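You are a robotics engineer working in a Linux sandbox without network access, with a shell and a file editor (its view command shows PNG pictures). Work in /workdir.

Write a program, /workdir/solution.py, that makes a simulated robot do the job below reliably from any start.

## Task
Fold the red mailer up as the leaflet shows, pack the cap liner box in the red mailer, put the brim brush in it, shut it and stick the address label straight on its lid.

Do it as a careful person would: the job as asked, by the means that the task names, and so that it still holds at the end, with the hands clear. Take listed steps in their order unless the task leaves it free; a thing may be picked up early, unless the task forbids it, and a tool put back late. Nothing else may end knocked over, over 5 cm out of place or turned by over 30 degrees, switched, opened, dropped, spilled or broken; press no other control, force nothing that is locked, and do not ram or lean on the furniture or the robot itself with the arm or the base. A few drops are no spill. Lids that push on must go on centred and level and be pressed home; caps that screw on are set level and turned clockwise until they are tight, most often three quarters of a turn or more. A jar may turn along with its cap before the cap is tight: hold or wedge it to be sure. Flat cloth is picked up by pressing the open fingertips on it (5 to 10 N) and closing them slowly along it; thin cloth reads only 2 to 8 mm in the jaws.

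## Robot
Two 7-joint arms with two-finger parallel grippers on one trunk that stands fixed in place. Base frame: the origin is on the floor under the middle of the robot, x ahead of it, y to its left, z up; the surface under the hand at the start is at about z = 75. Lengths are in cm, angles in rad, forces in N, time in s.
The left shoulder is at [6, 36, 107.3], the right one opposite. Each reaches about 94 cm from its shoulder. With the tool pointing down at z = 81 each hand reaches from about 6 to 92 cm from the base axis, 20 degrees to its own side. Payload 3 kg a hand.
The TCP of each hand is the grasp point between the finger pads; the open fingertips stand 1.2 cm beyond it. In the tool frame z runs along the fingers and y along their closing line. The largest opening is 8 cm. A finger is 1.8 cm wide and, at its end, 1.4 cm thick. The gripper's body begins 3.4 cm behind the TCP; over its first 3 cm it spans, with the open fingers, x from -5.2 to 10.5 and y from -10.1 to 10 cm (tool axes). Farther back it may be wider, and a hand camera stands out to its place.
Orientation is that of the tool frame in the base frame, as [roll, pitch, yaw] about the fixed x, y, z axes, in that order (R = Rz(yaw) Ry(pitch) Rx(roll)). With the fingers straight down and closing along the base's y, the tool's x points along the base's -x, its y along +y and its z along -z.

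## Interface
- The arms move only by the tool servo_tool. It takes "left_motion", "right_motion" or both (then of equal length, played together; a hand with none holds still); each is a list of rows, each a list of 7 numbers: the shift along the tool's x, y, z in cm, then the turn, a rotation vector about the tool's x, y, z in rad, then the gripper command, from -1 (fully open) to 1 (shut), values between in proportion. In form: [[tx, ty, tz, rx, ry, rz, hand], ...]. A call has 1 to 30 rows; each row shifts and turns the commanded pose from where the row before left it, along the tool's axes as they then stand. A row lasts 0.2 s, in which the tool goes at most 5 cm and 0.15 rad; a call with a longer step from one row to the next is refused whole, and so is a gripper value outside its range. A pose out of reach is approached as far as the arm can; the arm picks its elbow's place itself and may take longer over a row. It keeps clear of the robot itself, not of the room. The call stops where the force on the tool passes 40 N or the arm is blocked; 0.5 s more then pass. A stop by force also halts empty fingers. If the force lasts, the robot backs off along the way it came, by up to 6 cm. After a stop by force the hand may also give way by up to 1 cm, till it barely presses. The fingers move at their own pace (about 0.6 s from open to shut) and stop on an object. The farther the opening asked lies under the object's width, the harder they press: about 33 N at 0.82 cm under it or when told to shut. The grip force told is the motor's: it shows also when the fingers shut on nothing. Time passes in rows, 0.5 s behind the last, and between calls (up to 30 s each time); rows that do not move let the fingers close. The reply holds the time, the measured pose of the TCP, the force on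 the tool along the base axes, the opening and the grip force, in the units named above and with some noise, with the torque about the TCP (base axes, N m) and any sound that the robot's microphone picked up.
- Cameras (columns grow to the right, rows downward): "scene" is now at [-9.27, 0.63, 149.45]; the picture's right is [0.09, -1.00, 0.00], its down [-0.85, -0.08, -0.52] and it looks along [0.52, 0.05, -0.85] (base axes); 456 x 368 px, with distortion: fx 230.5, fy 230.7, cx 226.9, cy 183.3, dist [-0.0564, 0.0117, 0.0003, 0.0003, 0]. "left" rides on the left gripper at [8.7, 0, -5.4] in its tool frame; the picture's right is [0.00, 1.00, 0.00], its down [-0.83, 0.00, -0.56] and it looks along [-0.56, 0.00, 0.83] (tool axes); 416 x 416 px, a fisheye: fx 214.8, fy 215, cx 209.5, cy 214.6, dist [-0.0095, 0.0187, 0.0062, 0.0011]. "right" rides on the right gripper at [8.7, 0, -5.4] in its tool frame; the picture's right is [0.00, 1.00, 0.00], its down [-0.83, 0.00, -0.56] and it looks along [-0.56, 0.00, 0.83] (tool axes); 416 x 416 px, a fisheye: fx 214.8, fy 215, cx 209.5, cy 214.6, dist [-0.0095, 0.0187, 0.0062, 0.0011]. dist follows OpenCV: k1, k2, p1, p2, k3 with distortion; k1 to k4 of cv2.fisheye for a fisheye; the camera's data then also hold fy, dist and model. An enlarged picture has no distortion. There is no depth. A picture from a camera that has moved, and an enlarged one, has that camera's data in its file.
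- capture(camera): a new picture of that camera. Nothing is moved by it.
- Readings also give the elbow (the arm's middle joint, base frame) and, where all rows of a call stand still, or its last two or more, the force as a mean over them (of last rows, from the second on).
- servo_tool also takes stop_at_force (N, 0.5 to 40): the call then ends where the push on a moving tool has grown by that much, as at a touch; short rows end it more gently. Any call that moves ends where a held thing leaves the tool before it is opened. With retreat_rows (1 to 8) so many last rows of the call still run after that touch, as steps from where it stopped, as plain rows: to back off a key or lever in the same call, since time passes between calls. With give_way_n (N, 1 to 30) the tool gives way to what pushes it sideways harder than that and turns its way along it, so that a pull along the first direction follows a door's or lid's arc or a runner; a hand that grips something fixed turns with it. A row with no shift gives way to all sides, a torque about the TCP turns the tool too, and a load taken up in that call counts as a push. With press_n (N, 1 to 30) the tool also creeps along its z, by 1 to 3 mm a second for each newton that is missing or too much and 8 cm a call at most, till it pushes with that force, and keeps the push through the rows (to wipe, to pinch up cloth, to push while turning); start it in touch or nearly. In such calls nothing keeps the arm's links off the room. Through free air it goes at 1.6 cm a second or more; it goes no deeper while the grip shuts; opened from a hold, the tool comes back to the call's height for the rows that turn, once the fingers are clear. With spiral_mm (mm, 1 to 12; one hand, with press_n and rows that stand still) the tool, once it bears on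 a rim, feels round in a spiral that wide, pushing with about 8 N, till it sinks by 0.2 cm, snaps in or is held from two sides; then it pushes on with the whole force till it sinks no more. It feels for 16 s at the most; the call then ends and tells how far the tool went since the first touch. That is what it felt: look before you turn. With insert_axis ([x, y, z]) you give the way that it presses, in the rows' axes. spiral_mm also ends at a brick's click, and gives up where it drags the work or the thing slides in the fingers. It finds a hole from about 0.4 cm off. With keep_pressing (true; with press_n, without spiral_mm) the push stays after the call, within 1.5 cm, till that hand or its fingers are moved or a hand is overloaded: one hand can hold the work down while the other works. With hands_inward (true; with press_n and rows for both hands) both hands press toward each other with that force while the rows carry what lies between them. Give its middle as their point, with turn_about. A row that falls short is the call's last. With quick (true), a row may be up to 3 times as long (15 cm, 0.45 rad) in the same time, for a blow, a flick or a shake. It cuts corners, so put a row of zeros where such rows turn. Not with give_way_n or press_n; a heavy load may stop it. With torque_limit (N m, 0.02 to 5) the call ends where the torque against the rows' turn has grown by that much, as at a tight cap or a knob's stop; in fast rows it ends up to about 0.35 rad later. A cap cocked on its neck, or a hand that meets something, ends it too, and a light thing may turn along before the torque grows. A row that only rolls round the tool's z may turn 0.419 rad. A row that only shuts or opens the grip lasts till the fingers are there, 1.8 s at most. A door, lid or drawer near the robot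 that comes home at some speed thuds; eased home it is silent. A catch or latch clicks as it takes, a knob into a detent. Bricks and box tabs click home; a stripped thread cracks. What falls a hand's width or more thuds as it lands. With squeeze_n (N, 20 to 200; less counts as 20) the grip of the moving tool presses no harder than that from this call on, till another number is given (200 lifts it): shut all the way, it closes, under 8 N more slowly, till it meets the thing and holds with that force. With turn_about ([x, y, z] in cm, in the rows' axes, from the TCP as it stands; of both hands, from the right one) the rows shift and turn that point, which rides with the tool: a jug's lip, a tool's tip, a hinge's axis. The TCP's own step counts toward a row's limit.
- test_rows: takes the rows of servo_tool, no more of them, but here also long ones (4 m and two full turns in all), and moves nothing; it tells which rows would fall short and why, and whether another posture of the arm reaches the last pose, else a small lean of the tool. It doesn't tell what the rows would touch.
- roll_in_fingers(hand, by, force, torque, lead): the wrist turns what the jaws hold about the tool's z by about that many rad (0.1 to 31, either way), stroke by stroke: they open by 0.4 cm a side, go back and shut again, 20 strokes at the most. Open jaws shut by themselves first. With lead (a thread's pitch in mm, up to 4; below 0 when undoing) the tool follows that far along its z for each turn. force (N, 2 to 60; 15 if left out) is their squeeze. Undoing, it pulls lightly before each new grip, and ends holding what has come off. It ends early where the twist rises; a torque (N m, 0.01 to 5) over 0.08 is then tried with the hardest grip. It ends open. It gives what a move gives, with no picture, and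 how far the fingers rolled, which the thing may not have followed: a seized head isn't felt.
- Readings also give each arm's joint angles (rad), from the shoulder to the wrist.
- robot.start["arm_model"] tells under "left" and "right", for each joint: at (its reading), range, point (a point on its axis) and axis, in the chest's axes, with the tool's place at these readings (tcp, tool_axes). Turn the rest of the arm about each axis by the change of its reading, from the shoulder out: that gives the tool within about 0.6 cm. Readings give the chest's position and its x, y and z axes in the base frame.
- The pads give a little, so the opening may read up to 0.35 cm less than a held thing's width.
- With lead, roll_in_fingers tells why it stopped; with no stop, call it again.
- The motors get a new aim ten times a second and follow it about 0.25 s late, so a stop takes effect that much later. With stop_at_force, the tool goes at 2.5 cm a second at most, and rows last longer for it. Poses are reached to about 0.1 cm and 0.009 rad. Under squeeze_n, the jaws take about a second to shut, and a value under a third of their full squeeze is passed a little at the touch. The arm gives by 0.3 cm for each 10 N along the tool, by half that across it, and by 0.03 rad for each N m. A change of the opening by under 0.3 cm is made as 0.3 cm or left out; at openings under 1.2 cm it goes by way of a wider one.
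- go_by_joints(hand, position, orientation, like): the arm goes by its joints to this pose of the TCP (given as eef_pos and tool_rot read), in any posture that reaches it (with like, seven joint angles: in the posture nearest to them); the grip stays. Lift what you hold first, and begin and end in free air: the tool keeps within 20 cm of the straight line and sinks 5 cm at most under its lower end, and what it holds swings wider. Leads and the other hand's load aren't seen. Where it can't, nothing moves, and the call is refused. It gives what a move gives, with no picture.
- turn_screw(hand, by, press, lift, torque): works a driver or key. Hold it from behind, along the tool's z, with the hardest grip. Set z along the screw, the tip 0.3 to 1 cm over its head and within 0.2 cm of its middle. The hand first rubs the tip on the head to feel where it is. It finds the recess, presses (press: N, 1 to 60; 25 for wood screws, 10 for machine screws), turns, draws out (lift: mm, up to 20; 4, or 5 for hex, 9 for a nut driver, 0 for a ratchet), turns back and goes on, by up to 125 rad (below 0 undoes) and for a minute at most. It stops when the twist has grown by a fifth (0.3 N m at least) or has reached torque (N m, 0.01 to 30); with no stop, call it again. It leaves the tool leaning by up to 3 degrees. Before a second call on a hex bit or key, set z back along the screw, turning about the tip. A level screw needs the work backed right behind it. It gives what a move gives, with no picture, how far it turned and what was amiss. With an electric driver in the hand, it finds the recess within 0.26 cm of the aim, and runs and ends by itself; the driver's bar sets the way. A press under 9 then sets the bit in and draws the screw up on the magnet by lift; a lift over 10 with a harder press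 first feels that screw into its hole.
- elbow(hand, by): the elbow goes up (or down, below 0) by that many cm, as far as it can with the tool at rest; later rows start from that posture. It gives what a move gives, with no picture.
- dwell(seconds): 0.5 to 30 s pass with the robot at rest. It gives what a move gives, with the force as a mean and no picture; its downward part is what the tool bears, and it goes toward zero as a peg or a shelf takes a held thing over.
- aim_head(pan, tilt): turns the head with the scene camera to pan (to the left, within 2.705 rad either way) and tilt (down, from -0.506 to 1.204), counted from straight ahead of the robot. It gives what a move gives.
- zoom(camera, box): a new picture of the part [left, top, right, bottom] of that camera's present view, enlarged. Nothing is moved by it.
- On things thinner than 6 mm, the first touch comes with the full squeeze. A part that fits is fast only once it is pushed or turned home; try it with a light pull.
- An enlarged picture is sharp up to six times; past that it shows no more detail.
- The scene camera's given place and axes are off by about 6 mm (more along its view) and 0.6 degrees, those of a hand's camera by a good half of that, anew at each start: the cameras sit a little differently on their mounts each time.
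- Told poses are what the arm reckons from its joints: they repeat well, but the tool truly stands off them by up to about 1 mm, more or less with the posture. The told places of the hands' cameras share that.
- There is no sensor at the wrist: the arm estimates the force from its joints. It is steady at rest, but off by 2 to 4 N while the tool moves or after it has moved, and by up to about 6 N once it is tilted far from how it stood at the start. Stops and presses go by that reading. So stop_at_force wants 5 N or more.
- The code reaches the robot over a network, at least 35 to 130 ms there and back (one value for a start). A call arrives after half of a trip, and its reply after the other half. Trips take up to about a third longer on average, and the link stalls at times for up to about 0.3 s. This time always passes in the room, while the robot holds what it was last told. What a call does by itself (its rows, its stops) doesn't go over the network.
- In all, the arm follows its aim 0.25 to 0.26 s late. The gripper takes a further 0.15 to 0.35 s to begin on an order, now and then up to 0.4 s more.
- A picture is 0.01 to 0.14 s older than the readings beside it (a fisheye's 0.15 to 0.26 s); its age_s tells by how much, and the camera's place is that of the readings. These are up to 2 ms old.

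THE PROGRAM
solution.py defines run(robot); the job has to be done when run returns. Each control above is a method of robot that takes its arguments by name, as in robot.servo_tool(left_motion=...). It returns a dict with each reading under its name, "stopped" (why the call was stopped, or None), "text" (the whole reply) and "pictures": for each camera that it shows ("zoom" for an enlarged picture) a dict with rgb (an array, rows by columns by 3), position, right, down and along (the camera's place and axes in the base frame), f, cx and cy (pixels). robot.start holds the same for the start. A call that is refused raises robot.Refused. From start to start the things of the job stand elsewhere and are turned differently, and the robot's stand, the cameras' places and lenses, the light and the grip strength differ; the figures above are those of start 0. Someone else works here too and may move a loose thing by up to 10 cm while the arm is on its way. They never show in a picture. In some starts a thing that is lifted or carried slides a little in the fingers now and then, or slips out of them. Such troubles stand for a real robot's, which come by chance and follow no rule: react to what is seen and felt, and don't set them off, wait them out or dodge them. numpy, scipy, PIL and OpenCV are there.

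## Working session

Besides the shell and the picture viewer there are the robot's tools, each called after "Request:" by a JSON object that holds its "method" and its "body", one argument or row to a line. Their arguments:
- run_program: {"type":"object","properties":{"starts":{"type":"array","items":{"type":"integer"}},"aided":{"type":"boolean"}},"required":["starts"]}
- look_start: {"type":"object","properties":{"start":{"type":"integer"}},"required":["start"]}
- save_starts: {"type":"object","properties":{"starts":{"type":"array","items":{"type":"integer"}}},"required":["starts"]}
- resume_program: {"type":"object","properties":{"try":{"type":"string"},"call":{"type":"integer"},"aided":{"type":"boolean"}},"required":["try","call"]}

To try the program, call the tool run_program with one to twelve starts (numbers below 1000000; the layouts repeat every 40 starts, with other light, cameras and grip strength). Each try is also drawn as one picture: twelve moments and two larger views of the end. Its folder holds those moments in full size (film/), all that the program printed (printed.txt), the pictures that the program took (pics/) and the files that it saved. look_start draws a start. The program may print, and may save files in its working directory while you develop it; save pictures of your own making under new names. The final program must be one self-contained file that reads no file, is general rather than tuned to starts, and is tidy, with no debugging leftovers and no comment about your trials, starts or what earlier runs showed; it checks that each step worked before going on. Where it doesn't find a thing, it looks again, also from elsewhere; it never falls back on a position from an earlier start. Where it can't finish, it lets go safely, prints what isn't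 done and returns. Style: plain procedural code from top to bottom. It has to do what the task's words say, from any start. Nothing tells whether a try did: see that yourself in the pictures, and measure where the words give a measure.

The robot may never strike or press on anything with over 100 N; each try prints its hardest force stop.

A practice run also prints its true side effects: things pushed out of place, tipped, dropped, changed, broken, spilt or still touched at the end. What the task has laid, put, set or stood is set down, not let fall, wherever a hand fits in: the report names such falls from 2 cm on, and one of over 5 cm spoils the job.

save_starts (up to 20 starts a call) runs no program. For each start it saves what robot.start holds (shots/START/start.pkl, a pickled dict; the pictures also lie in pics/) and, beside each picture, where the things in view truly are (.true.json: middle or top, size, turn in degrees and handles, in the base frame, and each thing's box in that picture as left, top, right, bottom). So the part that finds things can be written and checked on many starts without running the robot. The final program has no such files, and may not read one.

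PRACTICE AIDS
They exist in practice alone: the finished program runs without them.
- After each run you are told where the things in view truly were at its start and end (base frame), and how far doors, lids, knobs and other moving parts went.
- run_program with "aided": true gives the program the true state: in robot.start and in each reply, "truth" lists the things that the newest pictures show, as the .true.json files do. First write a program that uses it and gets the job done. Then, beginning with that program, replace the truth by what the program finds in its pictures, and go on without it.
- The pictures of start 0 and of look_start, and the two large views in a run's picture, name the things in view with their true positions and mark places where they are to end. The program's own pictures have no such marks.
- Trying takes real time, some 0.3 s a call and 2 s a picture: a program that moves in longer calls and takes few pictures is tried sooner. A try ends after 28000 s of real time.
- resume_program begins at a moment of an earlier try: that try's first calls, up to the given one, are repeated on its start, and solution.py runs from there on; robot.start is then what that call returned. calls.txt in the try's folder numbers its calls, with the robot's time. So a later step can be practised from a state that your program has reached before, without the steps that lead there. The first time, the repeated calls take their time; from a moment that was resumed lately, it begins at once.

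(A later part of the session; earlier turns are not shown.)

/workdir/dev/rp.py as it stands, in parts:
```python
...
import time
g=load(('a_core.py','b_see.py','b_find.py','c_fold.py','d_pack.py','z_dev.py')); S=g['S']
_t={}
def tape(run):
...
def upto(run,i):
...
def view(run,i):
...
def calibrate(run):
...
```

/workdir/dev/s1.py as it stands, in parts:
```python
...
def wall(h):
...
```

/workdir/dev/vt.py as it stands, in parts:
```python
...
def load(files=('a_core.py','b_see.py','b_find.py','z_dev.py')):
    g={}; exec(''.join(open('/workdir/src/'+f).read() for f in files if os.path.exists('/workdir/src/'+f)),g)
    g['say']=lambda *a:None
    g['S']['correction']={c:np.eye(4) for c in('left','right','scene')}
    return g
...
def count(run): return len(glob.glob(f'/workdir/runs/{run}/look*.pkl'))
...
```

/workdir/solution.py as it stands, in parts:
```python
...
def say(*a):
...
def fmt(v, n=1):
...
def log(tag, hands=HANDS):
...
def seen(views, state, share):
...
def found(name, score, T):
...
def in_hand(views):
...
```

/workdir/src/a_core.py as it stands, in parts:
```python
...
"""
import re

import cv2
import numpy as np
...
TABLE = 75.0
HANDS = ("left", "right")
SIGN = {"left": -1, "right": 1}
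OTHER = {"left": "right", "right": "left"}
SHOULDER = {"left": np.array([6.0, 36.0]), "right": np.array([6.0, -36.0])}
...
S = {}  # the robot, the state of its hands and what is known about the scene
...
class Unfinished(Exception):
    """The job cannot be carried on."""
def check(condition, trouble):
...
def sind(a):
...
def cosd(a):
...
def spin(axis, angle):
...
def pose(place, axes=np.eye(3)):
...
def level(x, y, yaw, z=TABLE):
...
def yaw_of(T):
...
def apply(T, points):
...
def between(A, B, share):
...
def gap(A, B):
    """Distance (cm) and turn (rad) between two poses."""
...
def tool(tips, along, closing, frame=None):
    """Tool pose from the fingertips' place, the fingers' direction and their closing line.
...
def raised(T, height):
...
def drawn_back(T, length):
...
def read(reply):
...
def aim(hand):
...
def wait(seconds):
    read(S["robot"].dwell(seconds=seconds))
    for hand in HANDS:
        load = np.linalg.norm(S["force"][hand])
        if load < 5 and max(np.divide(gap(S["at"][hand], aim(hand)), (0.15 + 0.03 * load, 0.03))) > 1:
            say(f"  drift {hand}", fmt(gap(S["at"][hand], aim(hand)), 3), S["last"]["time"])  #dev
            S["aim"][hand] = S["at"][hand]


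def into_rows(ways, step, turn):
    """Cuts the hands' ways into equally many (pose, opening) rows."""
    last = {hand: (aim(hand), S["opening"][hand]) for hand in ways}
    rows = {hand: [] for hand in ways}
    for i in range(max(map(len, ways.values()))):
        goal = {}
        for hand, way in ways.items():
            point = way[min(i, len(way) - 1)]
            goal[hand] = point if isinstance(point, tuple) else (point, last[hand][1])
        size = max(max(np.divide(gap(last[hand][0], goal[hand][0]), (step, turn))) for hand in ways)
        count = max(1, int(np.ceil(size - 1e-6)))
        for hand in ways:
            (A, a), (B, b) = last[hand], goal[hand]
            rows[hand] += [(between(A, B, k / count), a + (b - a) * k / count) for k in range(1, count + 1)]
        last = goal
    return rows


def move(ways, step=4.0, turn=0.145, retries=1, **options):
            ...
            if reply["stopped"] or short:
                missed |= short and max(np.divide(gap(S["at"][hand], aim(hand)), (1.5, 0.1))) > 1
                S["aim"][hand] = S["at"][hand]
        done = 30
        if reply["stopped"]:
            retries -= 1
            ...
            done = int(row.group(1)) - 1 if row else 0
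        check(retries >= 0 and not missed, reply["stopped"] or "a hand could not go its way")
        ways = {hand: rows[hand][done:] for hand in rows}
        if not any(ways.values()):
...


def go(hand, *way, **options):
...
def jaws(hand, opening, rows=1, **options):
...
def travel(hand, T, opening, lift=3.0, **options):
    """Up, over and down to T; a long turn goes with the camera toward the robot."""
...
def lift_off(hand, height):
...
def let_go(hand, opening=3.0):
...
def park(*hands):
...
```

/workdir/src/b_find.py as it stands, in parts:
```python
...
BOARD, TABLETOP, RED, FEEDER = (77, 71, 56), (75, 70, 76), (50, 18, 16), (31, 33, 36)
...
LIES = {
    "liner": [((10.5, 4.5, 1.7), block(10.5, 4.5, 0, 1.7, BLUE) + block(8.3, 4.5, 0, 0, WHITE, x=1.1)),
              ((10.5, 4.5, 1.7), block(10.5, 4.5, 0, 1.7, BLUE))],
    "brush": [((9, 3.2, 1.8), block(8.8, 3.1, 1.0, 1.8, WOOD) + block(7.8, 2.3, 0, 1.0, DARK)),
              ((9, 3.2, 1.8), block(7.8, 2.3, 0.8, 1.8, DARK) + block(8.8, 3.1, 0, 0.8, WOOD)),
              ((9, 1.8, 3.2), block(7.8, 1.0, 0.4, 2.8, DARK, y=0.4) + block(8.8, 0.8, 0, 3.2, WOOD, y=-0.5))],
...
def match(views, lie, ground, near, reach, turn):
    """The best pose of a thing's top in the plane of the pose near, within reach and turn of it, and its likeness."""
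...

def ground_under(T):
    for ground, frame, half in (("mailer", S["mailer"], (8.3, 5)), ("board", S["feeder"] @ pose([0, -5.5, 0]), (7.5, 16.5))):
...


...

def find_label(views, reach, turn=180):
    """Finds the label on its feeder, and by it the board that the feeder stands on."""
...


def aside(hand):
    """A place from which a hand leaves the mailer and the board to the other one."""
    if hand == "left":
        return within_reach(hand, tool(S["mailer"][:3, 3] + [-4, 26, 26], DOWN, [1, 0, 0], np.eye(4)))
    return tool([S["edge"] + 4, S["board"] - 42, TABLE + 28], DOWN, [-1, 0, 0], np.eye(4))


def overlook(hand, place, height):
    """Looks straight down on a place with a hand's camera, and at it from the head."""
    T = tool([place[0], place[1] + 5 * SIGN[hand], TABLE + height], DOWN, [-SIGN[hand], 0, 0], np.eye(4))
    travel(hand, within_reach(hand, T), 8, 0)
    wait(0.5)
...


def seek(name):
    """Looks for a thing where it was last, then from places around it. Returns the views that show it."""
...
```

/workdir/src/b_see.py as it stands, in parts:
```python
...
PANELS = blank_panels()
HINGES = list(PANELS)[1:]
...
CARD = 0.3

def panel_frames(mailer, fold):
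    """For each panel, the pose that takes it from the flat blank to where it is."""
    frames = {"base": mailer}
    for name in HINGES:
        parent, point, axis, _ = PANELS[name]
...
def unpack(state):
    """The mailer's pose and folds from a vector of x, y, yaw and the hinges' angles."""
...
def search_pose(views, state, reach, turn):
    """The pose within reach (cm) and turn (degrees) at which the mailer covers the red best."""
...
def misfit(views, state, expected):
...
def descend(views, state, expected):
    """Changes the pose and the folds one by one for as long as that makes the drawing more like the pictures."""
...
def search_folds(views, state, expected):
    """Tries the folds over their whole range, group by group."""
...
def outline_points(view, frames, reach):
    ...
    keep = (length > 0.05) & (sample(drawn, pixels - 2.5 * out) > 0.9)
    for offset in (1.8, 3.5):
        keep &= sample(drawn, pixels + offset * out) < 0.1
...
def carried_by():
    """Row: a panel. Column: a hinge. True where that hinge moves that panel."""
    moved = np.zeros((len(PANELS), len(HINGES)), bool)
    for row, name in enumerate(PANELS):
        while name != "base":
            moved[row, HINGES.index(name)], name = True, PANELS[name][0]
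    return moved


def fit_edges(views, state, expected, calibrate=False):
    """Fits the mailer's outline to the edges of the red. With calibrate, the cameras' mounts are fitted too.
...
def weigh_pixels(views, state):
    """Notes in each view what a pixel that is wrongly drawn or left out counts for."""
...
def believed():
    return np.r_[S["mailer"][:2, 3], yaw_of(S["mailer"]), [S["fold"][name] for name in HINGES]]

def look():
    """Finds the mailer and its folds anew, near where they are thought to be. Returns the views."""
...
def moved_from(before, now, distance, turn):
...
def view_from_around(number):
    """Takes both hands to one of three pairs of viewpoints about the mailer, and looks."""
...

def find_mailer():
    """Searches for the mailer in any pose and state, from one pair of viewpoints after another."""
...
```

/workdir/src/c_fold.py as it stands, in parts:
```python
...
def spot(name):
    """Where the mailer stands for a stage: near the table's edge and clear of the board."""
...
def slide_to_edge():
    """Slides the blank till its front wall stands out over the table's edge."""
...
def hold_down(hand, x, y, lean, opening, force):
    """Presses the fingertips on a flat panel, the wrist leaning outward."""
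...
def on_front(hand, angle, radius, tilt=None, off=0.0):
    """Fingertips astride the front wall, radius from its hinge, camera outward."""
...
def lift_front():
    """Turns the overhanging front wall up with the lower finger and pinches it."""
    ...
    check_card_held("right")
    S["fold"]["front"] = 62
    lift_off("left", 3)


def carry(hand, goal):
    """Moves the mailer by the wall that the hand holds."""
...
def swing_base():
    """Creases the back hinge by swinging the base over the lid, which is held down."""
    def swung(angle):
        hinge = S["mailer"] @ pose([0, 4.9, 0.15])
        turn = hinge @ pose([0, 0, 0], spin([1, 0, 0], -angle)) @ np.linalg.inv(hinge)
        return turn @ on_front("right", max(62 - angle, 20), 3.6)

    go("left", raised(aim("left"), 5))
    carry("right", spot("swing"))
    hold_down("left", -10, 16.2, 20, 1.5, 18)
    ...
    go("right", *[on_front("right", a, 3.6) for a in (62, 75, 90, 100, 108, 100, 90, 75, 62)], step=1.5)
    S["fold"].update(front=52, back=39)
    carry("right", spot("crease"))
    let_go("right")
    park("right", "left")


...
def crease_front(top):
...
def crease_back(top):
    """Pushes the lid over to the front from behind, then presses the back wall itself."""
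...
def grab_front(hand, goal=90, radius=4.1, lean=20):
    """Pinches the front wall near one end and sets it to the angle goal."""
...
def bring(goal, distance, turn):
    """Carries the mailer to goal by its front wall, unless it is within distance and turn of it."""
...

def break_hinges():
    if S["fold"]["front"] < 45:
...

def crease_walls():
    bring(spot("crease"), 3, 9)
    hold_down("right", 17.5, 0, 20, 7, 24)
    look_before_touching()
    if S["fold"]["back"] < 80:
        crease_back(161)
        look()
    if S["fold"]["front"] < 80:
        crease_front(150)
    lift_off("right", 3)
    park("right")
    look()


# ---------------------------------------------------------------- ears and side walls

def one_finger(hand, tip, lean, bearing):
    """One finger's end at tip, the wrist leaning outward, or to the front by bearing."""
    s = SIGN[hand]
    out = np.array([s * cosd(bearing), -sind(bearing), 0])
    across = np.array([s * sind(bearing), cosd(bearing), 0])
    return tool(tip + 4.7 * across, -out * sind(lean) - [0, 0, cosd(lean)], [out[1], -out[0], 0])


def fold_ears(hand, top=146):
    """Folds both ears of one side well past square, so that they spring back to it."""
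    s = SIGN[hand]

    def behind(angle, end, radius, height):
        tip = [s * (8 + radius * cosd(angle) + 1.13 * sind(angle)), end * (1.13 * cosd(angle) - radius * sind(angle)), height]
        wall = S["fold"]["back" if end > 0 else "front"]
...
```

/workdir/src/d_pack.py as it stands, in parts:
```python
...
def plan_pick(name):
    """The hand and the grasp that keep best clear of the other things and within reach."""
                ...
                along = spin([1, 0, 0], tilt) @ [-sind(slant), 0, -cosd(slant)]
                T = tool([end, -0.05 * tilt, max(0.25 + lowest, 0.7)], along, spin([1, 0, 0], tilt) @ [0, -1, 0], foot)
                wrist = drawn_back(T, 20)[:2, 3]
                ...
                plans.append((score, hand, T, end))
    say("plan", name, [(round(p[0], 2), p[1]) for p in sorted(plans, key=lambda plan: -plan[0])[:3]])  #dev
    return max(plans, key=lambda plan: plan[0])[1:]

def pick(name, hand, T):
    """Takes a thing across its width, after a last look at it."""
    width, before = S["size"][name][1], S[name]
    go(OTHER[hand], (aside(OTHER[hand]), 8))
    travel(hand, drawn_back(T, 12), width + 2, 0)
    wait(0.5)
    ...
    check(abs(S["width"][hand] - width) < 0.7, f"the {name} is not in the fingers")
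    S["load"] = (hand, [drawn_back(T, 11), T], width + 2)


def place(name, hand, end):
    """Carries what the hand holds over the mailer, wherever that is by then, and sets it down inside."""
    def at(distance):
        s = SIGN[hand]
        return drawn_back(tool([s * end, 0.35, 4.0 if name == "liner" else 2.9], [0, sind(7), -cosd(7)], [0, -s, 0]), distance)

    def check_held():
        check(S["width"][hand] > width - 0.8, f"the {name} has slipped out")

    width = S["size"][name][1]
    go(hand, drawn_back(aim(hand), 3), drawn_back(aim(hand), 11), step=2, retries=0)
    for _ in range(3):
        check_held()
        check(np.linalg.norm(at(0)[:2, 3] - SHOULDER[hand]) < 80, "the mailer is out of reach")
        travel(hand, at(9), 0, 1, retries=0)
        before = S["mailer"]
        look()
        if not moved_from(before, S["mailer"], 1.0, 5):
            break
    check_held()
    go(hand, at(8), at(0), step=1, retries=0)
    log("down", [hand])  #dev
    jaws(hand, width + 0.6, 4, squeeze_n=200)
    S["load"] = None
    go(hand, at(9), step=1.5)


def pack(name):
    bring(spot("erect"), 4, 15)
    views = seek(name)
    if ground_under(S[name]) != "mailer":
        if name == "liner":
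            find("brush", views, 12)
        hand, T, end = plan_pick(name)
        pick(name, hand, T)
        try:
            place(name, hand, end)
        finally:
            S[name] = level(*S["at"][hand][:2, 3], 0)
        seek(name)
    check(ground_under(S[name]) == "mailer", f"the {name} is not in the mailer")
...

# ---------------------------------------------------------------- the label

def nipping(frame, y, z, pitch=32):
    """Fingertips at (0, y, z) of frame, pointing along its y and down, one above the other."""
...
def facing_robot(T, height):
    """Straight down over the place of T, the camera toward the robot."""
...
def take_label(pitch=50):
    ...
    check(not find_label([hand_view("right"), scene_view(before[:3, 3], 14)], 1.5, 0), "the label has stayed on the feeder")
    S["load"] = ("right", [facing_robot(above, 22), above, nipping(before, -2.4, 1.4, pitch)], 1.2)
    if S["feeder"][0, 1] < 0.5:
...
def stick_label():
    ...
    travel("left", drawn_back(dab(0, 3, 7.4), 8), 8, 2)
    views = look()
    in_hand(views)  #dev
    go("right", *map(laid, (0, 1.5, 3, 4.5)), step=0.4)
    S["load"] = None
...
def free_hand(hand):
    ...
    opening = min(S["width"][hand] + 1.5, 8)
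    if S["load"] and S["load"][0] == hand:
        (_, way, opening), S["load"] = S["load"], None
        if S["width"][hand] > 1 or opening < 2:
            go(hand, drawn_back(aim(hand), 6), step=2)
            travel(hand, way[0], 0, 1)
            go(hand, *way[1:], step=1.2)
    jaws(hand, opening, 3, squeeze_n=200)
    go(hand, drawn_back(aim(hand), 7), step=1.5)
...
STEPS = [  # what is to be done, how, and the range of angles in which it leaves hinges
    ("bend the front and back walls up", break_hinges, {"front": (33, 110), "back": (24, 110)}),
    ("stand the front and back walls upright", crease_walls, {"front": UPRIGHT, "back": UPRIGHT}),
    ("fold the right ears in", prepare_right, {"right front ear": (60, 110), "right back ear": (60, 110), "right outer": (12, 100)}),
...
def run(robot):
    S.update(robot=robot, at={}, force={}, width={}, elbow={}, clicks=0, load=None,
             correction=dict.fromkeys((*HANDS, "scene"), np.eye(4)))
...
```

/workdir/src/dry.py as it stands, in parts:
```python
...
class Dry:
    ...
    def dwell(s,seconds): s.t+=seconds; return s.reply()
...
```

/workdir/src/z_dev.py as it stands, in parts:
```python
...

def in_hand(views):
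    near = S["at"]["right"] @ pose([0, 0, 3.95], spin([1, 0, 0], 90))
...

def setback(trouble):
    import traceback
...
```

```bash
cd /workdir/src; mkdir -p ../dev/bak11; cp *.py ../dev/bak11/; python - <<'E'
import re
def sub(f,a,b,n=1):
    s=open(f).read(); assert s.count(a)>=1,(f,a); open(f,'w').write(s.replace(a,b) if n==0 else s.replace(a,b,n))
# core
sub('a_core.py','import re\n','import re\nfrom contextlib import suppress\n')
sub('a_core.py','''    read(S["robot"].dwell(seconds=seconds))
    for hand in HANDS:
        load = np.linalg.norm(S["force"][hand])
        if load < 5 and max(np.divide(gap(S["at"][hand], aim(hand)), (0.15 + 0.03 * load, 0.03))) > 1:
            say(f"  drift {hand}", fmt(gap(S["at"][hand], aim(hand)), 3), S["last"]["time"])  #dev
            S["aim"][hand] = S["at"][hand]
''','''    """Rests, and draws the aim of each unloaded hand toward where that hand has settled."""
    read(S["robot"].dwell(seconds=seconds))
    for hand in HANDS:
        if np.linalg.norm(S["force"][hand]) < 4:
            S["aim"][hand] = between(aim(hand), S["at"][hand], 0.3)
''')
sub('a_core.py','''        check(retries >= 0 and not missed,''','''            if S["load"] and S["load"]["name"] != "label":
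                wait(1)
                check_load()
        check(retries >= 0 and not missed,''')
sub('a_core.py','''def into_rows(''','''def check_load():
    check(S["width"][S["load"]["hand"]] > 1, f"the {S['load']['name']} has slipped out")


def into_rows(''')
# see
sub('b_see.py','''def panel_frames(mailer, fold):
    """For each panel, the pose that takes it from the flat blank to where it is."""
    frames = {"base": mailer}
''','''def tipping(angle):
    """Turns the base up about the hinge of the back wall."""
    return pose([0, 4.9, CARD / 2], spin([1, 0, 0], -angle)) @ pose([0, -4.9, -CARD / 2])


def panel_frames(mailer, fold):
    """For each panel, the pose that takes it from the flat blank to where it is."""
    frames = {"base": mailer @ tipping(fold["back"]) if S["tipped"] else mailer}
''')
sub('b_see.py','''    """Row: a panel. Column: a hinge. True where that hinge moves that panel."""
    moved = np.zeros((len(PANELS), len(HINGES)), bool)
    for row, name in enumerate(PANELS):
        while name != "base":
            moved[row, HINGES.index(name)], name = True, PANELS[name][0]
    return moved
''','''    """Row: a panel. Column: a hinge. By how much that hinge turns that panel."""
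    moved = np.zeros((len(PANELS), len(HINGES)))
    for row, name in enumerate(PANELS):
        while name != "base":
            moved[row, HINGES.index(name)], name = 1, PANELS[name][0]
    moved[:, HINGES.index("back")] -= S["tipped"]
    return moved
''')
sub('b_see.py','[S["fold"][name] for name in HINGES]]','[min(S["fold"][name], 93) for name in HINGES]]')
s=open('b_see.py').read(); i=s.index('def find_mailer')
open('b_see.py','w').write(s[:i]+'''def search_mailer(views):
    """The best fit of the mailer in any pose and state, and the share of its outline that was found."""
    expected = believed()
    weigh_pixels(views, expected)
    starts = [expected, search_pose(views, expected, 13.5, 32), search_pose(views, expected, 24, 180)]
    starts = [descend(views, search_folds(views, descend(views, start, expected), expected), expected) for start in starts]
    state = min(starts, key=lambda start: misfit(views, start, expected))
    return fit_edges(views, state, state)


def find_mailer():
    """Searches for the mailer from one pair of viewpoints after another. It may have tipped onto its lid."""
    for number in (2, 1, 0):
        views = view_from_around(number)
        for tipped in (False, True):
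            S["tipped"] = tipped
            state, share = search_mailer(views)
            seen(views, state, share)  #dev
            if share > 0.75:
                S["mailer"], S["fold"] = unpack(state)
                return
    raise Unfinished("the mailer cannot be made out")
''')
# fold
sub('c_fold.py','''        hinge = S["mailer"] @ pose([0, 4.9, 0.15])
        turn = hinge @ pose([0, 0, 0], spin([1, 0, 0], -angle)) @ np.linalg.inv(hinge)
        return turn @ on_front("right", max(62 - angle, 20), 3.6)

    go("left", raised(aim("left"), 5))
''','''        return S["mailer"] @ tipping(angle) @ np.linalg.inv(S["mailer"]) @ on_front("right", max(62 - angle, 20), 3.6)

''')
sub('c_fold.py','''    S["fold"].update(front=52, back=39)
    carry("right", spot("crease"))
    let_go("right")
    park("right", "left")
''','''    S["fold"].update(front=52, back=39)
''')
sub('c_fold.py','''    S["fold"]["front"] = 62
    lift_off("left", 3)
''','''    S["fold"]["front"] = 62
''')
s=open('c_fold.py').read(); i=s.index('def break_hinges'); j=s.index('# ---------------------------------------------------------------- ears')
open('c_fold.py','w').write(s[:i]+'''def crease_walls():
    """Stands the front and back walls up. One hand always holds the blank, which would tip onto its lid."""
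    if S["fold"]["front"] < 42 and not S["tipped"]:
        slide_to_edge()
        lift_front()
    else:
        hold_down("left", -14.5, 1, 20, 0, 10)
        S["tipped"] = False
        grab_front("right", 62, 3.6, 0)
    lift_off("left", 8)
    if S["fold"]["back"] < 24:
        swing_base()
    carry("right", spot("crease"))
    hold_down("left", -14.5, 1, 20, 0, 10)
    let_go("right")
    hold_down("right", 17.5, 0, 20, 7, 24)
    lift_off("left", 3)
    park("left")
    look()
    if S["fold"]["back"] < 80:
        crease_back(161)
        look()
    if S["fold"]["front"] < 80:
        crease_front(150)
    lift_off("right", 3)
    park("right")
    look()


'''+s[j:])
# find
s=open('b_find.py').read(); i=s.index('def ground_under'); j=s.index('def find_label')
open('b_find.py','w').write(s[:i]+'''def on_board(T):
    return (np.abs(apply(np.linalg.inv(S["feeder"] @ pose([0, -5.5, 0])), T[:3, 3])[:2]) < (7.5, 16.5)).all()


def find(name, views, reach, turn=180):
    """Finds the liner box or the brush near where it was, however it lies, on the board or on the table."""
    near, best = S[name], (0, None, None)
    views = [dict(view, blind=np.maximum(view["blind"], view["red"])) for view in views]
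    for board in (on_board(near), not on_board(near)):
        for size, layers in LIES[name]:
            if best[0] < 0.75:
                guess = level(*near[:2, 3], yaw_of(near), TABLE + 0.8 * board + size[2])
                T, score = match(views, (size, layers), BOARD if board else TABLETOP, guess, reach, turn)
                say("   match", name, board, size, round(score, 2), on_board(T))  #dev
                if score > best[0] and on_board(T) == board:
                    best = (score, T, size)
    found(name, *best[:2])  #dev
    if best[0] > 0.55:
        S[name], S["size"][name] = best[1:]
    return best[0] > 0.55


'''+s[j:])
sub('b_find.py','[-4, 26, 26]','[-4, 31, 26]')
sub('b_find.py','''def overlook(hand, place, height):
    """Looks straight down on a place with a hand's camera, and at it from the head."""
''','''def overlook(hand, place, height):
    """Looks straight down on a place with a hand's camera, and at it from the head."""
    go(OTHER[hand], (aside(OTHER[hand]), 8))
''')
sub('b_find.py','''    go(OTHER[hand], (aside(OTHER[hand]), 8))
    for offset''','''    for offset''')
# pack
sub('d_pack.py','max(0.25 + lowest, 0.7)]','max(0.25 + lowest, 0.7 if name == "liner" else 0.35)]')
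sub('d_pack.py','''S["load"] = (hand, [drawn_back(T, 11), T], width + 2)''','''S["load"] = dict(name=name, hand=hand, way_back=[drawn_back(T, 11), T], opening=width + 2)''')
sub('d_pack.py','''S["load"] = ("right", [facing_robot(above, 22), above, nipping(before, -2.4, 1.4, pitch)], 1.2)''',
 '''S["load"] = dict(name="label", hand="right", way_back=[facing_robot(above, 22), above, nipping(before, -2.4, 1.4, pitch)], opening=1.2)''')
s=open('d_pack.py').read(); i=s.index('def place('); j=s.index('# ---------------------------------------------------------------- the label')
open('d_pack.py','w').write(s[:i]+'''def place(name, hand, end):
    """Carries what the hand holds over the mailer, wherever that is by then, and sets it down inside."""
    def at(distance):
        s = SIGN[hand]
        return drawn_back(tool([s * end, 0.35, 4.0 if name == "liner" else 2.55], [0, sind(7), -cosd(7)], [0, -s, 0]), distance)

    go(hand, drawn_back(aim(hand), 3), drawn_back(aim(hand), 11), step=2)
    for _ in range(3):
        check(np.linalg.norm(at(0)[:2, 3] - SHOULDER[hand]) < 80, "the mailer is out of reach")
        travel(hand, at(9), 0, 1)
        before = S["mailer"]
        look()
        check_load()
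        if not moved_from(before, S["mailer"], 1.0, 5):
            break
    go(hand, at(8), at(1.2), step=1)
    S[name], S["load"] = S["mailer"], None
    with suppress(Setback):
        go(hand, at(0), step=0.4, stop_at_force=9, retries=0)
    log("down", [hand])  #dev
    jaws(hand, S["size"][name][1] + 0.6, 4, squeeze_n=200)
    go(hand, at(9), step=1.5)


def packed(name):
    """Looks into the mailer. The liner box shows on its floor till the brush covers it."""
    views = overlook("right" if S["mailer"][1, 3] < 22 else "left", S["mailer"][:3, 3], 24)
    score = max(match(views[:1], lie, RED, raised(S["mailer"], CARD + 1.7), 3, 180)[1] for lie in LIES["liner"])
    say("  packed?", name, round(score, 2))  #dev
    if name == "liner":
        S["liner's likeness"] = score
        return score > 0.5
    return score < 0.75 * S["liner's likeness"]


def pack(name):
    bring(spot("erect"), 4, 15)
    if on_board(S[name]) or not packed(name):
        views = seek(name)
        if name == "liner":
            find("brush", views, 12)
        hand, T, end = plan_pick(name)
        pick(name, hand, T)
        place(name, hand, end)
        check(packed(name), f"the {name} is not in the mailer")
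    park(*HANDS)
    look()


'''+s[j:])
sub('d_pack.py','''    if S["load"] and S["load"][0] == hand:
        (_, way, opening), S["load"] = S["load"], None
        if S["width"][hand] > 1 or opening < 2:
            go(hand, drawn_back(aim(hand), 6), step=2)
            travel(hand, way[0], 0, 1)
            go(hand, *way[1:], step=1.2)
''','''    if S["load"] and S["load"]["hand"] == hand:
        load, S["load"] = S["load"], None
        if S["width"][hand] > 1 or load["name"] == "label":
            go(hand, drawn_back(aim(hand), 6), step=2)
            travel(hand, load["way_back"][0], 0, 1)
            go(hand, *load["way_back"][1:], step=1.2)
            opening = load["opening"]
        else:
            S[load["name"]] = level(*aim(hand)[:2, 3], 0)
''')
sub('d_pack.py','''    ("bend the front and back walls up", break_hinges, {"front": (33, 110), "back": (24, 110)}),
''','')
sub('d_pack.py','clicks=0, load=None,','clicks=0, load=None, tipped=False,')
sub('d_pack.py','''    views = look()
    in_hand(views)  #dev
''','')
E
grep -n "ground_under" *.py; sed -i "s/g\['S'\]\['correction'\]=/g['S']['tipped']=False; g['S']['correction']=/" ../dev/vt.py; ./mk; python ../dev/names.py ../solution.py; cd ../dev; cat > v13.py <<'E'
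from rp import *
run='083_start61'; calibrate(run)
for i in (77,82,87):
    print([tape(run)[k][0] for k in range(i,i+3)])
    V=[view(run,k) for k in range(i,i+3)]
    upto(run,59); S['mailer']=g['true_mailer'](); S['fold']=dict.fromkeys(g['HINGES'],0); S['fold'].update(front=52,back=39 if i!=82 else 0)
    for t in (False,True):
        S['tipped']=t; t0=time.time(); st,sh=g['search_mailer'](V); print(t,round(sh,2),(st-g['believed']()).round(1)[:7],round(time.time()-t0,1))
E
python v13.py
```

```text
undefined set() unused {'__init__', '__getattr__', 'pass_on', 'in_hand'}
twice {'run'}
['capture', 'capture', 'zoom']
False 0.58 [ -3.7  -1.3  -0.7  16.9 -39.3   2.4  -0.8] 5.2
True 0.98 [-3.7 -1.3 -0.8 -5.3  1.   1.8 -0.8] 5.0
['capture', 'capture', 'zoom']
False 0.62 [-3.6 -1.2 -0.9 33.  -3.2  6.9 -2.8] 4.9
True 0.98 [-3.8 -1.3 -0.8 -5.5 40.1  2.  -1.1] 5.8
['capture', 'capture', 'zoom']
False 0.41 [  2.1   0.8  -0.8   1.5 -56.   -0.3  20.4] 5.5
True 0.98 [-3.7 -1.3 -0.8 -4.4  1.1  2.  -1.6] 5.2
```

```bash
cd /workdir/src; python - <<'E'
def sub(f,a,b):
    s=open(f).read(); assert s.count(a)>=1,(f,a); open(f,'w').write(s.replace(a,b))
sub('d_pack.py','def packed(name):','def packed(name, hand):')
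sub('d_pack.py','overlook("right" if S["mailer"][1, 3] < 22 else "left", ','overlook(hand, ')
sub('d_pack.py','or not packed(name):','or not packed(name, "left"):')
sub('d_pack.py','check(packed(name), ','check(packed(name, hand), ')
sub('d_pack.py','else 2.55]','else 2.65]')
s=open('z_dev.py').read(); i=s.index('def in_hand'); j=s.index('def setback'); open('z_dev.py','w').write(s[:i]+s[j:])
sub('d_pack.py','''    say("plan", name, [(round(p[0], 2), p[1]) for p in sorted(plans, key=lambda plan: -plan[0])[:3]])  #dev\n''','''    say("plan", name, [(round(float(p[0]), 2), p[1]) for p in sorted(plans, key=lambda plan: -plan[0])[:2]])  #dev\n''')
E
./mk; python ../dev/names.py ../solution.py
```

```text
undefined set() unused {'pass_on', '__getattr__', '__init__'}
twice {'run'}
```

Request:
{"method": "run_program", "body": {
  "starts": [46,61,79,53],
  "aided": true
}}

```text
start 46: the program ran to its end; ended at 716 s after 447 calls; force stops 0; side effects: none; picture: runs/084_start46/film.png
truly, at the start (base frame, cm): red mailer middle [59.9, 22.1, 75.1], turned -124.0 degrees; cap liner box middle [69.7, -11.5, 76.6], turned 85.0 degrees; red mailer inside top [60.2, 21.9, 75.3], turned -124.0 degrees; brim brush middle [77.2, -12.1, 76.7], turned 85.0 degrees; address label middle [58.7, -10.7, 83.3], turned 85.0 degrees; label feeder middle [54.7, -10.4, 79.5], turned 85.0 degrees; red mailer front wall middle [53.3, 26.5, 75.1], turned to 0.0 degrees (shut 90.0, open 0.0); parcel board middle [64.3, -11.1, 75.4], turned 85.0 degrees; red mailer right front ear middle [47.8, 18.1, 75.1], turned to -0.0 degrees (shut 90.0, open 0.0); red mailer left front ear middle [59.1, 34.9, 75.1], turned to -0.0 degrees (shut 90.0, open 0.0); cap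 brush middle [70.9, -32.8, 76.6], turned -62.0 degrees; red mailer right outer wall middle [53.5, 12.6, 75.1], turned to -0.0 degrees (shut 90.0, open 0.0); red mailer left outer wall middle [66.3, 31.6, 75.1], turned to -0.0 degrees (shut 90.0, open 0.0); red mailer back wall middle [66.5, 17.7, 75.1], turned to -0.0 degrees (shut 90.0, open 0.0); red mailer right wall top middle [51.6, 9.8, 75.1], turned to -0.0 degrees (shut 90.0, open 0.0); red mailer left wall top middle [68.1, 34.4, 75.1], turned to -0.0 degrees (shut 90.0, open 0.0)
truly, at the end (base frame, cm): red mailer middle [22.5, 46.8, 7.9], turned -50.0 degrees; cap liner box middle [70.5, -11.9, 76.6], turned 85.0 degrees; red mailer inside top [22.2, 46.5, 8.0], turned -50.0 degrees; brim brush middle [77.2, -12.1, 76.7], turned 86.0 degrees; address label middle [58.7, -10.7, 83.3], turned 86.0 degrees; label feeder middle [54.7, -10.4, 79.5], turned 86.0 degrees; cap brush middle [70.9, -32.8, 76.6], turned -62.0 degrees; parcel board middle [64.3, -11.1, 75.4], turned 86.0 degrees; lint roller roll middle [72.2, -50.7, 77.6], turned to 0.0 degrees (shut 0.0, open 360.0); lint roller middle [71.5, -55.8, 77.6], turned 82.0 degrees
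truly, parts that move: red mailer front wall turns from 90 (shut) to 0 (open) degrees: 0 at the start, -0.1 to 146.6 on the way, 90 at the end; red mailer right front ear turns from 90 (shut) to 0 (open) degrees: -0 at the start, -22.9 to 154.2 on the way, 89.4 at the end; red mailer left front ear turns from 90 (shut) to 0 (open) degrees: -0 at the start, -22.9 to 151 on the way, 89.4 at the end; red mailer right outer wall turns from 90 (shut) to 0 (open) degrees: -0 at the start, -0.1 to 90.4 on the way, 89.6 at the end; red mailer left outer wall turns from 90 (shut) to 0 (open) degrees: -0 at the start, -0 to 90.4 on the way, 89.5 at the end; red mailer back wall turns from 90 (shut) to 0 (open) degrees: -0 at the start, -0 to 153.2 on the way, 89.4 at the end; red mailer right wall top turns from 90 (shut) to 0 (open) degrees: -0 at the start, -0.2 to 98.3 on the way, 94.8 at the end; red mailer left wall top turns from 90 (shut) to 0 (open) degrees: -0 at the start, -0.2 to 96.3 on the way, 90.2 at the end
Setback in trying to roll the right wall over its ears: a hand could not go its way.
The right hand is held up: a hand could not go its way.
The right hand is held up: a hand could not go its way.
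Setback in trying to pack the cap liner box: the mailer is out of reach.
Setback in trying to pack the cap liner box: the mailer is not seen as it was expected.
Stopped: the mailer cannot be made out. Not done: pack the cap liner box; put the brim brush in; shut the mailer; stick the label on.

start 61: the program ran to its end; ended at 403 s after 280 calls; force stops 0; side effects: none; picture: runs/084_start61/film.png
truly, at the start (base frame, cm): red mailer middle [66.3, 10.9, 75.1], turned -62.0 degrees; cap liner box middle [69.9, -20.3, 76.6], turned -101.0 degrees; red mailer inside top [66.6, 11.1, 75.3], turned -62.0 degrees; brim brush middle [62.5, -18.9, 76.7], turned -101.0 degrees; address label middle [80.8, -22.3, 83.3], turned -101.0 degrees; red mailer left outer wall middle [60.9, 21.0, 75.1], turned to -0.0 degrees (shut 90.0, open 0.0); red mailer left back ear middle [68.4, 23.5, 75.1], turned to 0.0 degrees (shut 90.0, open 0.0); red mailer left wall top middle [59.3, 24.0, 75.1], turned to -0.0 degrees (shut 90.0, open 0.0); red mailer back wall middle [73.3, 14.7, 75.1], turned to -0.0 degrees (shut 90.0, open 0.0); red mailer left front ear middle [54.6, 16.2, 75.1], turned to -0.0 degrees (shut 90.0, open 0.0); red mailer left inner wall middle [57.7, 26.9, 75.1], turned to -0.0 degrees (shut 90.0, open 0.0); red mailer front wall middle [59.3, 7.2, 75.1], turned to 0.0 degrees (shut 90.0, open 0.0); red mailer left lid wing middle [75.7, 26.6, 75.1], turned to 0.0 degrees (shut 90.0, open 0.0); red mailer lid middle [80.2, 18.3, 75.1], turned to -0.0 degrees (shut 90.0, open 0.0); red mailer right back ear middle [77.9, 5.7, 75.1], turned to 0.0 degrees (shut 90.0, open 0.0); red mailer right outer wall middle [71.6, 0.9, 75.1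], turned to -0.0 degrees (shut 90.0, open 0.0)
truly, at the end (base frame, cm): red mailer middle [62.3, 19.6, 75.1], turned -70.0 degrees; cap liner box middle [69.9, -20.3, 76.6], turned -101.0 degrees; red mailer inside top [62.7, 19.8, 75.3], turned -70.0 degrees; brim brush middle [62.5, -18.9, 76.7], turned -101.0 degrees; address label middle [80.8, -22.3, 83.3], turned -101.0 degrees; red mailer left lid wing middle [71.6, 33.1, 81.8], turned to 0.3 degrees (shut 90.0, open 0.0); red mailer left inner wall middle [56.0, 36.6, 75.2], turned to 0.2 degrees (shut 90.0, open 0.0); red mailer left wall top middle [57.2, 33.5, 75.2], turned to -0.2 degrees (shut 90.0, open 0.0); red mailer left back ear middle [65.5, 31.6, 77.0], turned to 1.2 degrees (shut 90.0, open 0.0); red mailer left outer wall middle [58.4, 30.3, 75.2], turned to 0.0 degrees (shut 90.0, open 0.0); red mailer tuck flap middle [80.3, 26.3, 86.5], turned to 0.4 degrees (shut 90.0, open 0.0); red mailer left front ear middle [52.5, 26.8, 77.4], turned to 0.3 degrees (shut 90.0, open 0.0); parcel board middle [75.3, -21.3, 75.4], turned -101.0 degrees; box lid middle [91.3, 50.8, 85.0], turned -88.0 degrees; red mailer lid middle [74.9, 24.3, 81.9], turned to 0.6 degrees (shut 90.0, open 0.0); label feeder middle [84.7, -23.0, 79.5], turned -101.0 degrees
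truly, parts that move: red mailer left outer wall turns from 90 (shut) to 0 (open) degrees: -0 at the start, -0.3 to 0.9 on the way, 0 at the end; red mailer left back ear turns from 90 (shut) to 0 (open) degrees: 0 at the start, 0 to 1.4 on the way, 1.2 at the end; red mailer left wall top turns from 90 (shut) to 0 (open) degrees: -0 at the start, -0.2 to -0 on the way, -0.2 at the end; red mailer back wall turns from 90 (shut) to 0 (open) degrees: -0 at the start, -3.1 to 65.2 on the way, 37.9 at the end; red mailer left front ear turns from 90 (shut) to 0 (open) degrees: -0 at the start, -0 to 0.4 on the way, 0.3 at the end; red mailer left inner wall turns from 90 (shut) to 0 (open) degrees: -0 at the start, -0 to 0.3 on the way, 0.2 at the end; red mailer front wall turns from 90 (shut) to 0 (open) degrees: 0 at the start, 0 to 63.9 on the way, 51 at the end; red mailer left lid wing turns from 90 (shut) to 0 (open) degrees: 0 at the start, -3.7 to 1.4 on the way, 0.3 at the end
Setback in trying to stand the front and back walls upright: a hand could not go its way.
The left hand is held up: a hand could not go its way.
The left hand is held up: a hand could not go its way.
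Setback in trying to stand the front and back walls upright: a hand could not go its way.
The left hand is held up: a hand could not go its way.
The left hand is held up: a hand could not go its way.
Setback in trying to stand the front and back walls upright: a hand could not go its way.
The left hand is held up: a hand could not go its way.
The left hand is held up: a hand could not go its way.
Setback in trying to stand the front and back walls upright: a hand could not go its way.
The left hand is held up: a hand could not go its way.
The left hand is held up: a hand could not go its way.
Setback in trying to stand the front and back walls upright: a hand could not go its way.
The left hand is held up: a hand could not go its way.
Stopped: too many setbacks. Not done: stand the front and back walls upright; fold the right ears in; roll the left wall over its ears; roll the right wall over its ears; fold the lid's wings in; crease the tuck flap; pack the cap liner box; put the brim brush in; shut the mailer; stick the label on.

start 79: the program ran to its end; ended at 692 s after 452 calls; force stops 0; side effects: none; picture: runs/084_start79/film.png
truly, at the start (base frame, cm): red mailer middle [53.1, 14.1, 75.1], turned -105.0 degrees; cap liner box middle [44.9, -22.3, 76.6], turned 178.0 degrees; red mailer inside top [53.5, 14.0, 75.3], turned -105.0 degrees; brim brush middle [45.2, -14.8, 76.7], turned 178.0 degrees; address label middle [44.6, -33.4, 83.3], turned 178.0 degrees; red mailer front wall middle [45.4, 16.1, 75.1], turned to 0.0 degrees (shut 90.0, open 0.0); red mailer left front ear middle [48.2, 25.9, 75.1], turned to -0.0 degrees (shut 90.0, open 0.0); red mailer right front ear middle [42.9, 6.3, 75.1], turned to -0.0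 degrees (shut 90.0, open 0.0); red mailer back wall middle [60.8, 12.0, 75.1], turned to -0.0 degrees (shut 90.0, open 0.0); red mailer left outer wall middle [56.1, 25.1, 75.1], turned to -0.0 degrees (shut 90.0, open 0.0); red mailer right outer wall middle [50.1, 3.1, 75.1], turned to -0.0 degrees (shut 90.0, open 0.0); label feeder middle [44.5, -37.4, 79.5], turned 178.0 degrees; parcel board middle [44.8, -27.8, 75.4], turned 178.0 degrees; red mailer left wall top middle [56.9, 28.4, 75.1], turned to -0.0 degrees (shut 90.0, open 0.0); red mailer left back ear middle [63.3, 21.8, 75.1], turned to 0.0 degrees (shut 90.0, open 0.0); red mailer right wall top middle [49.2, -0.2, 75.1], turned to -0.0 degrees (shut 90.0, open 0.0)
truly, at the end (base frame, cm): address label middle [51.4, 11.6, 81.2], turned -87.0 degrees; red mailer left wall top middle [50.8, 22.6, 81.3], turned to 88.0 degrees (shut 90.0, open 0.0); red mailer right wall top middle [51.5, 6.6, 81.2], turned to 94.7 degrees (shut 90.0, open 0.0); red mailer right front ear middle [48.7, 6.4, 78.1], turned to 89.4 degrees (shut 90.0, open 0.0); red mailer left outer wall middle [50.7, 22.9, 78.2], turned to 89.5 degrees (shut 90.0, open 0.0); red mailer right outer wall middle [51.5, 6.2, 78.2], turned to 89.6 degrees (shut 90.0, open 0.0); red mailer right lid wing middle [51.6, 7.4, 78.8], turned to 90.3 degrees (shut 90.0, open 0.0); red mailer left inner wall middle [50.8, 22.2, 78.3], turned to 91.3 degrees (shut 90.0, open 0.0); red mailer right inner wall middle [51.4, 6.9, 78.2], turned to 84.6 degrees (shut 90.0, open 0.0); red mailer lid middle [51.1, 14.6, 81.0], turned to 91.5 degrees (shut 90.0, open 0.0); red mailer front wall middle [46.2, 14.4, 78.2], turned to 89.2 degrees (shut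 90.0, open 0.0); red mailer tuck flap middle [46.5, 14.4, 78.1], turned to 88.1 degrees (shut 90.0, open 0.0); red mailer back wall middle [55.9, 14.8, 78.2], turned to 91.2 degrees (shut 90.0, open 0.0); parcel board middle [44.8, -27.8, 75.4], turned 178.0 degrees; box lid middle [71.7, 50.9, 85.0], turned -88.0 degrees; baseball cap middle [72.5, 51.4, 79.9], its own corners [[57.7, 58.0, 76.5], [58.6, 43.1, 76.3], [79.6, 43.8, 76.5], [85.5, 60.7, 81.1]], 68% lying open
truly, parts that move: red mailer front wall turns from 90 (shut) to 0 (open) degrees: 0 at the start, -0.2 to 146.9 on the way, 89.2 at the end; red mailer left front ear turns from 90 (shut) to 0 (open) degrees: -0 at the start, -23.9 to 152.4 on the way, 89.4 at the end; red mailer right front ear turns from 90 (shut) to 0 (open) degrees: -0 at the start, -23.9 to 149.9 on the way, 89.4 at the end; red mailer back wall turns from 90 (shut) to 0 (open) degrees: -0 at the start, -0.1 to 154.4 on the way, 91.2 at the end; red mailer left outer wall turns from 90 (shut) to 0 (open) degrees: -0 at the start, -1.4 to 90.4 on the way, 89.5 at the end; red mailer right outer wall turns from 90 (shut) to 0 (open) degrees: -0 at the start, -0.5 to 90.4 on the way, 89.6 at the end; red mailer left wall top turns from 90 (shut) to 0 (open) degrees: -0 at the start, -0.2 to 97.6 on the way, 88 at the end; red mailer left back ear turns from 90 (shut) to 0 (open) degrees: 0 at the start, -48.2 to 149 on the way, 89.4 at the end
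The mailer is folded, packed, shut and labelled.

start 53: the program ran to its end; ended at 776 s after 460 calls; force stops 0; side effects: none; picture: runs/084_start53/film.png
truly, at the start (base frame, cm): red mailer middle [55.5, 21.4, 75.1], turned -93.0 degrees; cap liner box middle [57.3, -14.8, 76.6], turned 179.0 degrees; red mailer inside top [55.9, 21.4, 75.3], turned -93.0 degrees; brim brush middle [57.4, -7.3, 76.7], turned 179.0 degrees; address label middle [57.2, -25.9, 83.3], turned 179.0 degrees; label feeder middle [57.1, -29.9, 79.5], turned 179.0 degrees; parcel board middle [57.2, -20.3, 75.4], turned 179.0 degrees; red mailer left back ear middle [63.9, 31.1, 75.1], turned to 0.0 degrees (shut 90.0, open 0.0); red mailer back wall middle [63.5, 20.9, 75.1], turned to -0.0 degrees (shut 90.0, open 0.0); red mailer left outer wall middle [56.1, 32.8, 75.1], turned to -0.0 degrees (shut 90.0, open 0.0); red mailer left lid wing middle [71.7, 29.9, 75.1], turned to 0.0 degrees (shut 90.0, open 0.0); red mailer lid middle [71.2, 20.5, 75.1], turned to -0.0 degrees (shut 90.0, open 0.0); red mailer left wall top middle [56.3, 36.2, 75.1], turned to -0.0 degrees (shut 90.0, open 0.0); red mailer left inner wall middle [56.5, 39.4, 75.1], turned to -0.0 degrees (shut 90.0, open 0.0); red mailer left front ear middle [48.3, 31.9, 75.1], turned to -0.0 degrees (shut 90.0, open 0.0); red mailer front wall middle [47.6, 21.8, 75.1], turned to 0.0 degrees (shut 90.0, open 0.0)
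truly, at the end (base frame, cm): red mailer middle [52.2, 23.2, 75.2], turned -90.0 degrees; cap liner box middle [46.8, -11.1, 76.2], turned 140.0 degrees; red mailer inside top [52.6, 23.2, 75.3], turned -90.0 degrees; brim brush middle [57.4, -7.3, 76.7], turned 179.0 degrees; address label middle [57.2, -25.9, 83.3], turned 179.0 degrees; label feeder middle [57.1, -29.9, 79.5], turned 179.0 degrees; parcel board middle [57.3, -20.3, 75.4], turned 179.0 degrees; red mailer left lid wing middle [59.9, 30.3, 85.7], turned to 90.4 degrees (shut 90.0, open 0.0); red mailer left wall top middle [52.3, 31.2, 81.3], turned to 89.7 degrees (shut 90.0, open 0.0); red mailer left front ear middle [49.5, 31.2, 78.0], turned to 89.4 degrees (shut 90.0, open 0.0); red mailer left inner wall middle [52.3, 30.8, 78.3], turned to 89.7 degrees (shut 90.0, open 0.0); red mailer left back ear middle [55.1, 31.2, 78.1], turned to 89.4 degrees (shut 90.0, open 0.0); cap brush middle [75.9, -32.8, 76.6], turned -62.0 degrees; red mailer tuck flap middle [65.2, 23.1, 89.3], turned to 52.0 degrees (shut 90.0, open 0.0); box lid middle [81.3, 60.8, 85.0], turned -88.0 degrees; red mailer lid middle [61.1, 23.1, 83.9], turned to -54.9 degrees (shut 90.0, open 0.0)
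truly, parts that move: red mailer left back ear turns from 90 (shut) to 0 (open) degrees: 0 at the start, -46.9 to 148.4 on the way, 89.4 at the end; red mailer back wall turns from 90 (shut) to 0 (open) degrees: -0 at the start, -0 to 154.1 on the way, 89.3 at the end; red mailer left outer wall turns from 90 (shut) to 0 (open) degrees: -0 at the start, -0 to 90.4 on the way, 89.5 at the end; red mailer left lid wing turns from 90 (shut) to 0 (open) degrees: 0 at the start, 0 to 155.9 on the way, 90.4 at the end; red mailer lid turns from 90 (shut) to 0 (open) degrees: -0 at the start, -75.9 to 13.2 on the way, -54.9 at the end; red mailer left wall top turns from 90 (shut) to 0 (open) degrees: -0 at the start, -0.1 to 96.7 on the way, 89.7 at the end; red mailer left inner wall turns from 90 (shut) to 0 (open) degrees: -0 at the start, -0 to 109.5 on the way, 89.7 at the end; red mailer left front ear turns from 90 (shut) to 0 (open) degrees: -0 at the start, -23.2 to 151.1 on the way, 89.4 at the end
Setback in trying to pack the cap liner box: the liner is not in the fingers.
Setback in trying to pack the cap liner box: the liner has slipped out.
Setback in trying to pack the cap liner box: the liner has been moved.
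Setback in trying to pack the cap liner box: the liner has been moved.
Setback in trying to pack the cap liner box: the liner has been moved.
Stopped: too many setbacks. Not done: pack the cap liner box; put the brim brush in; shut the mailer; stick the label on.
```

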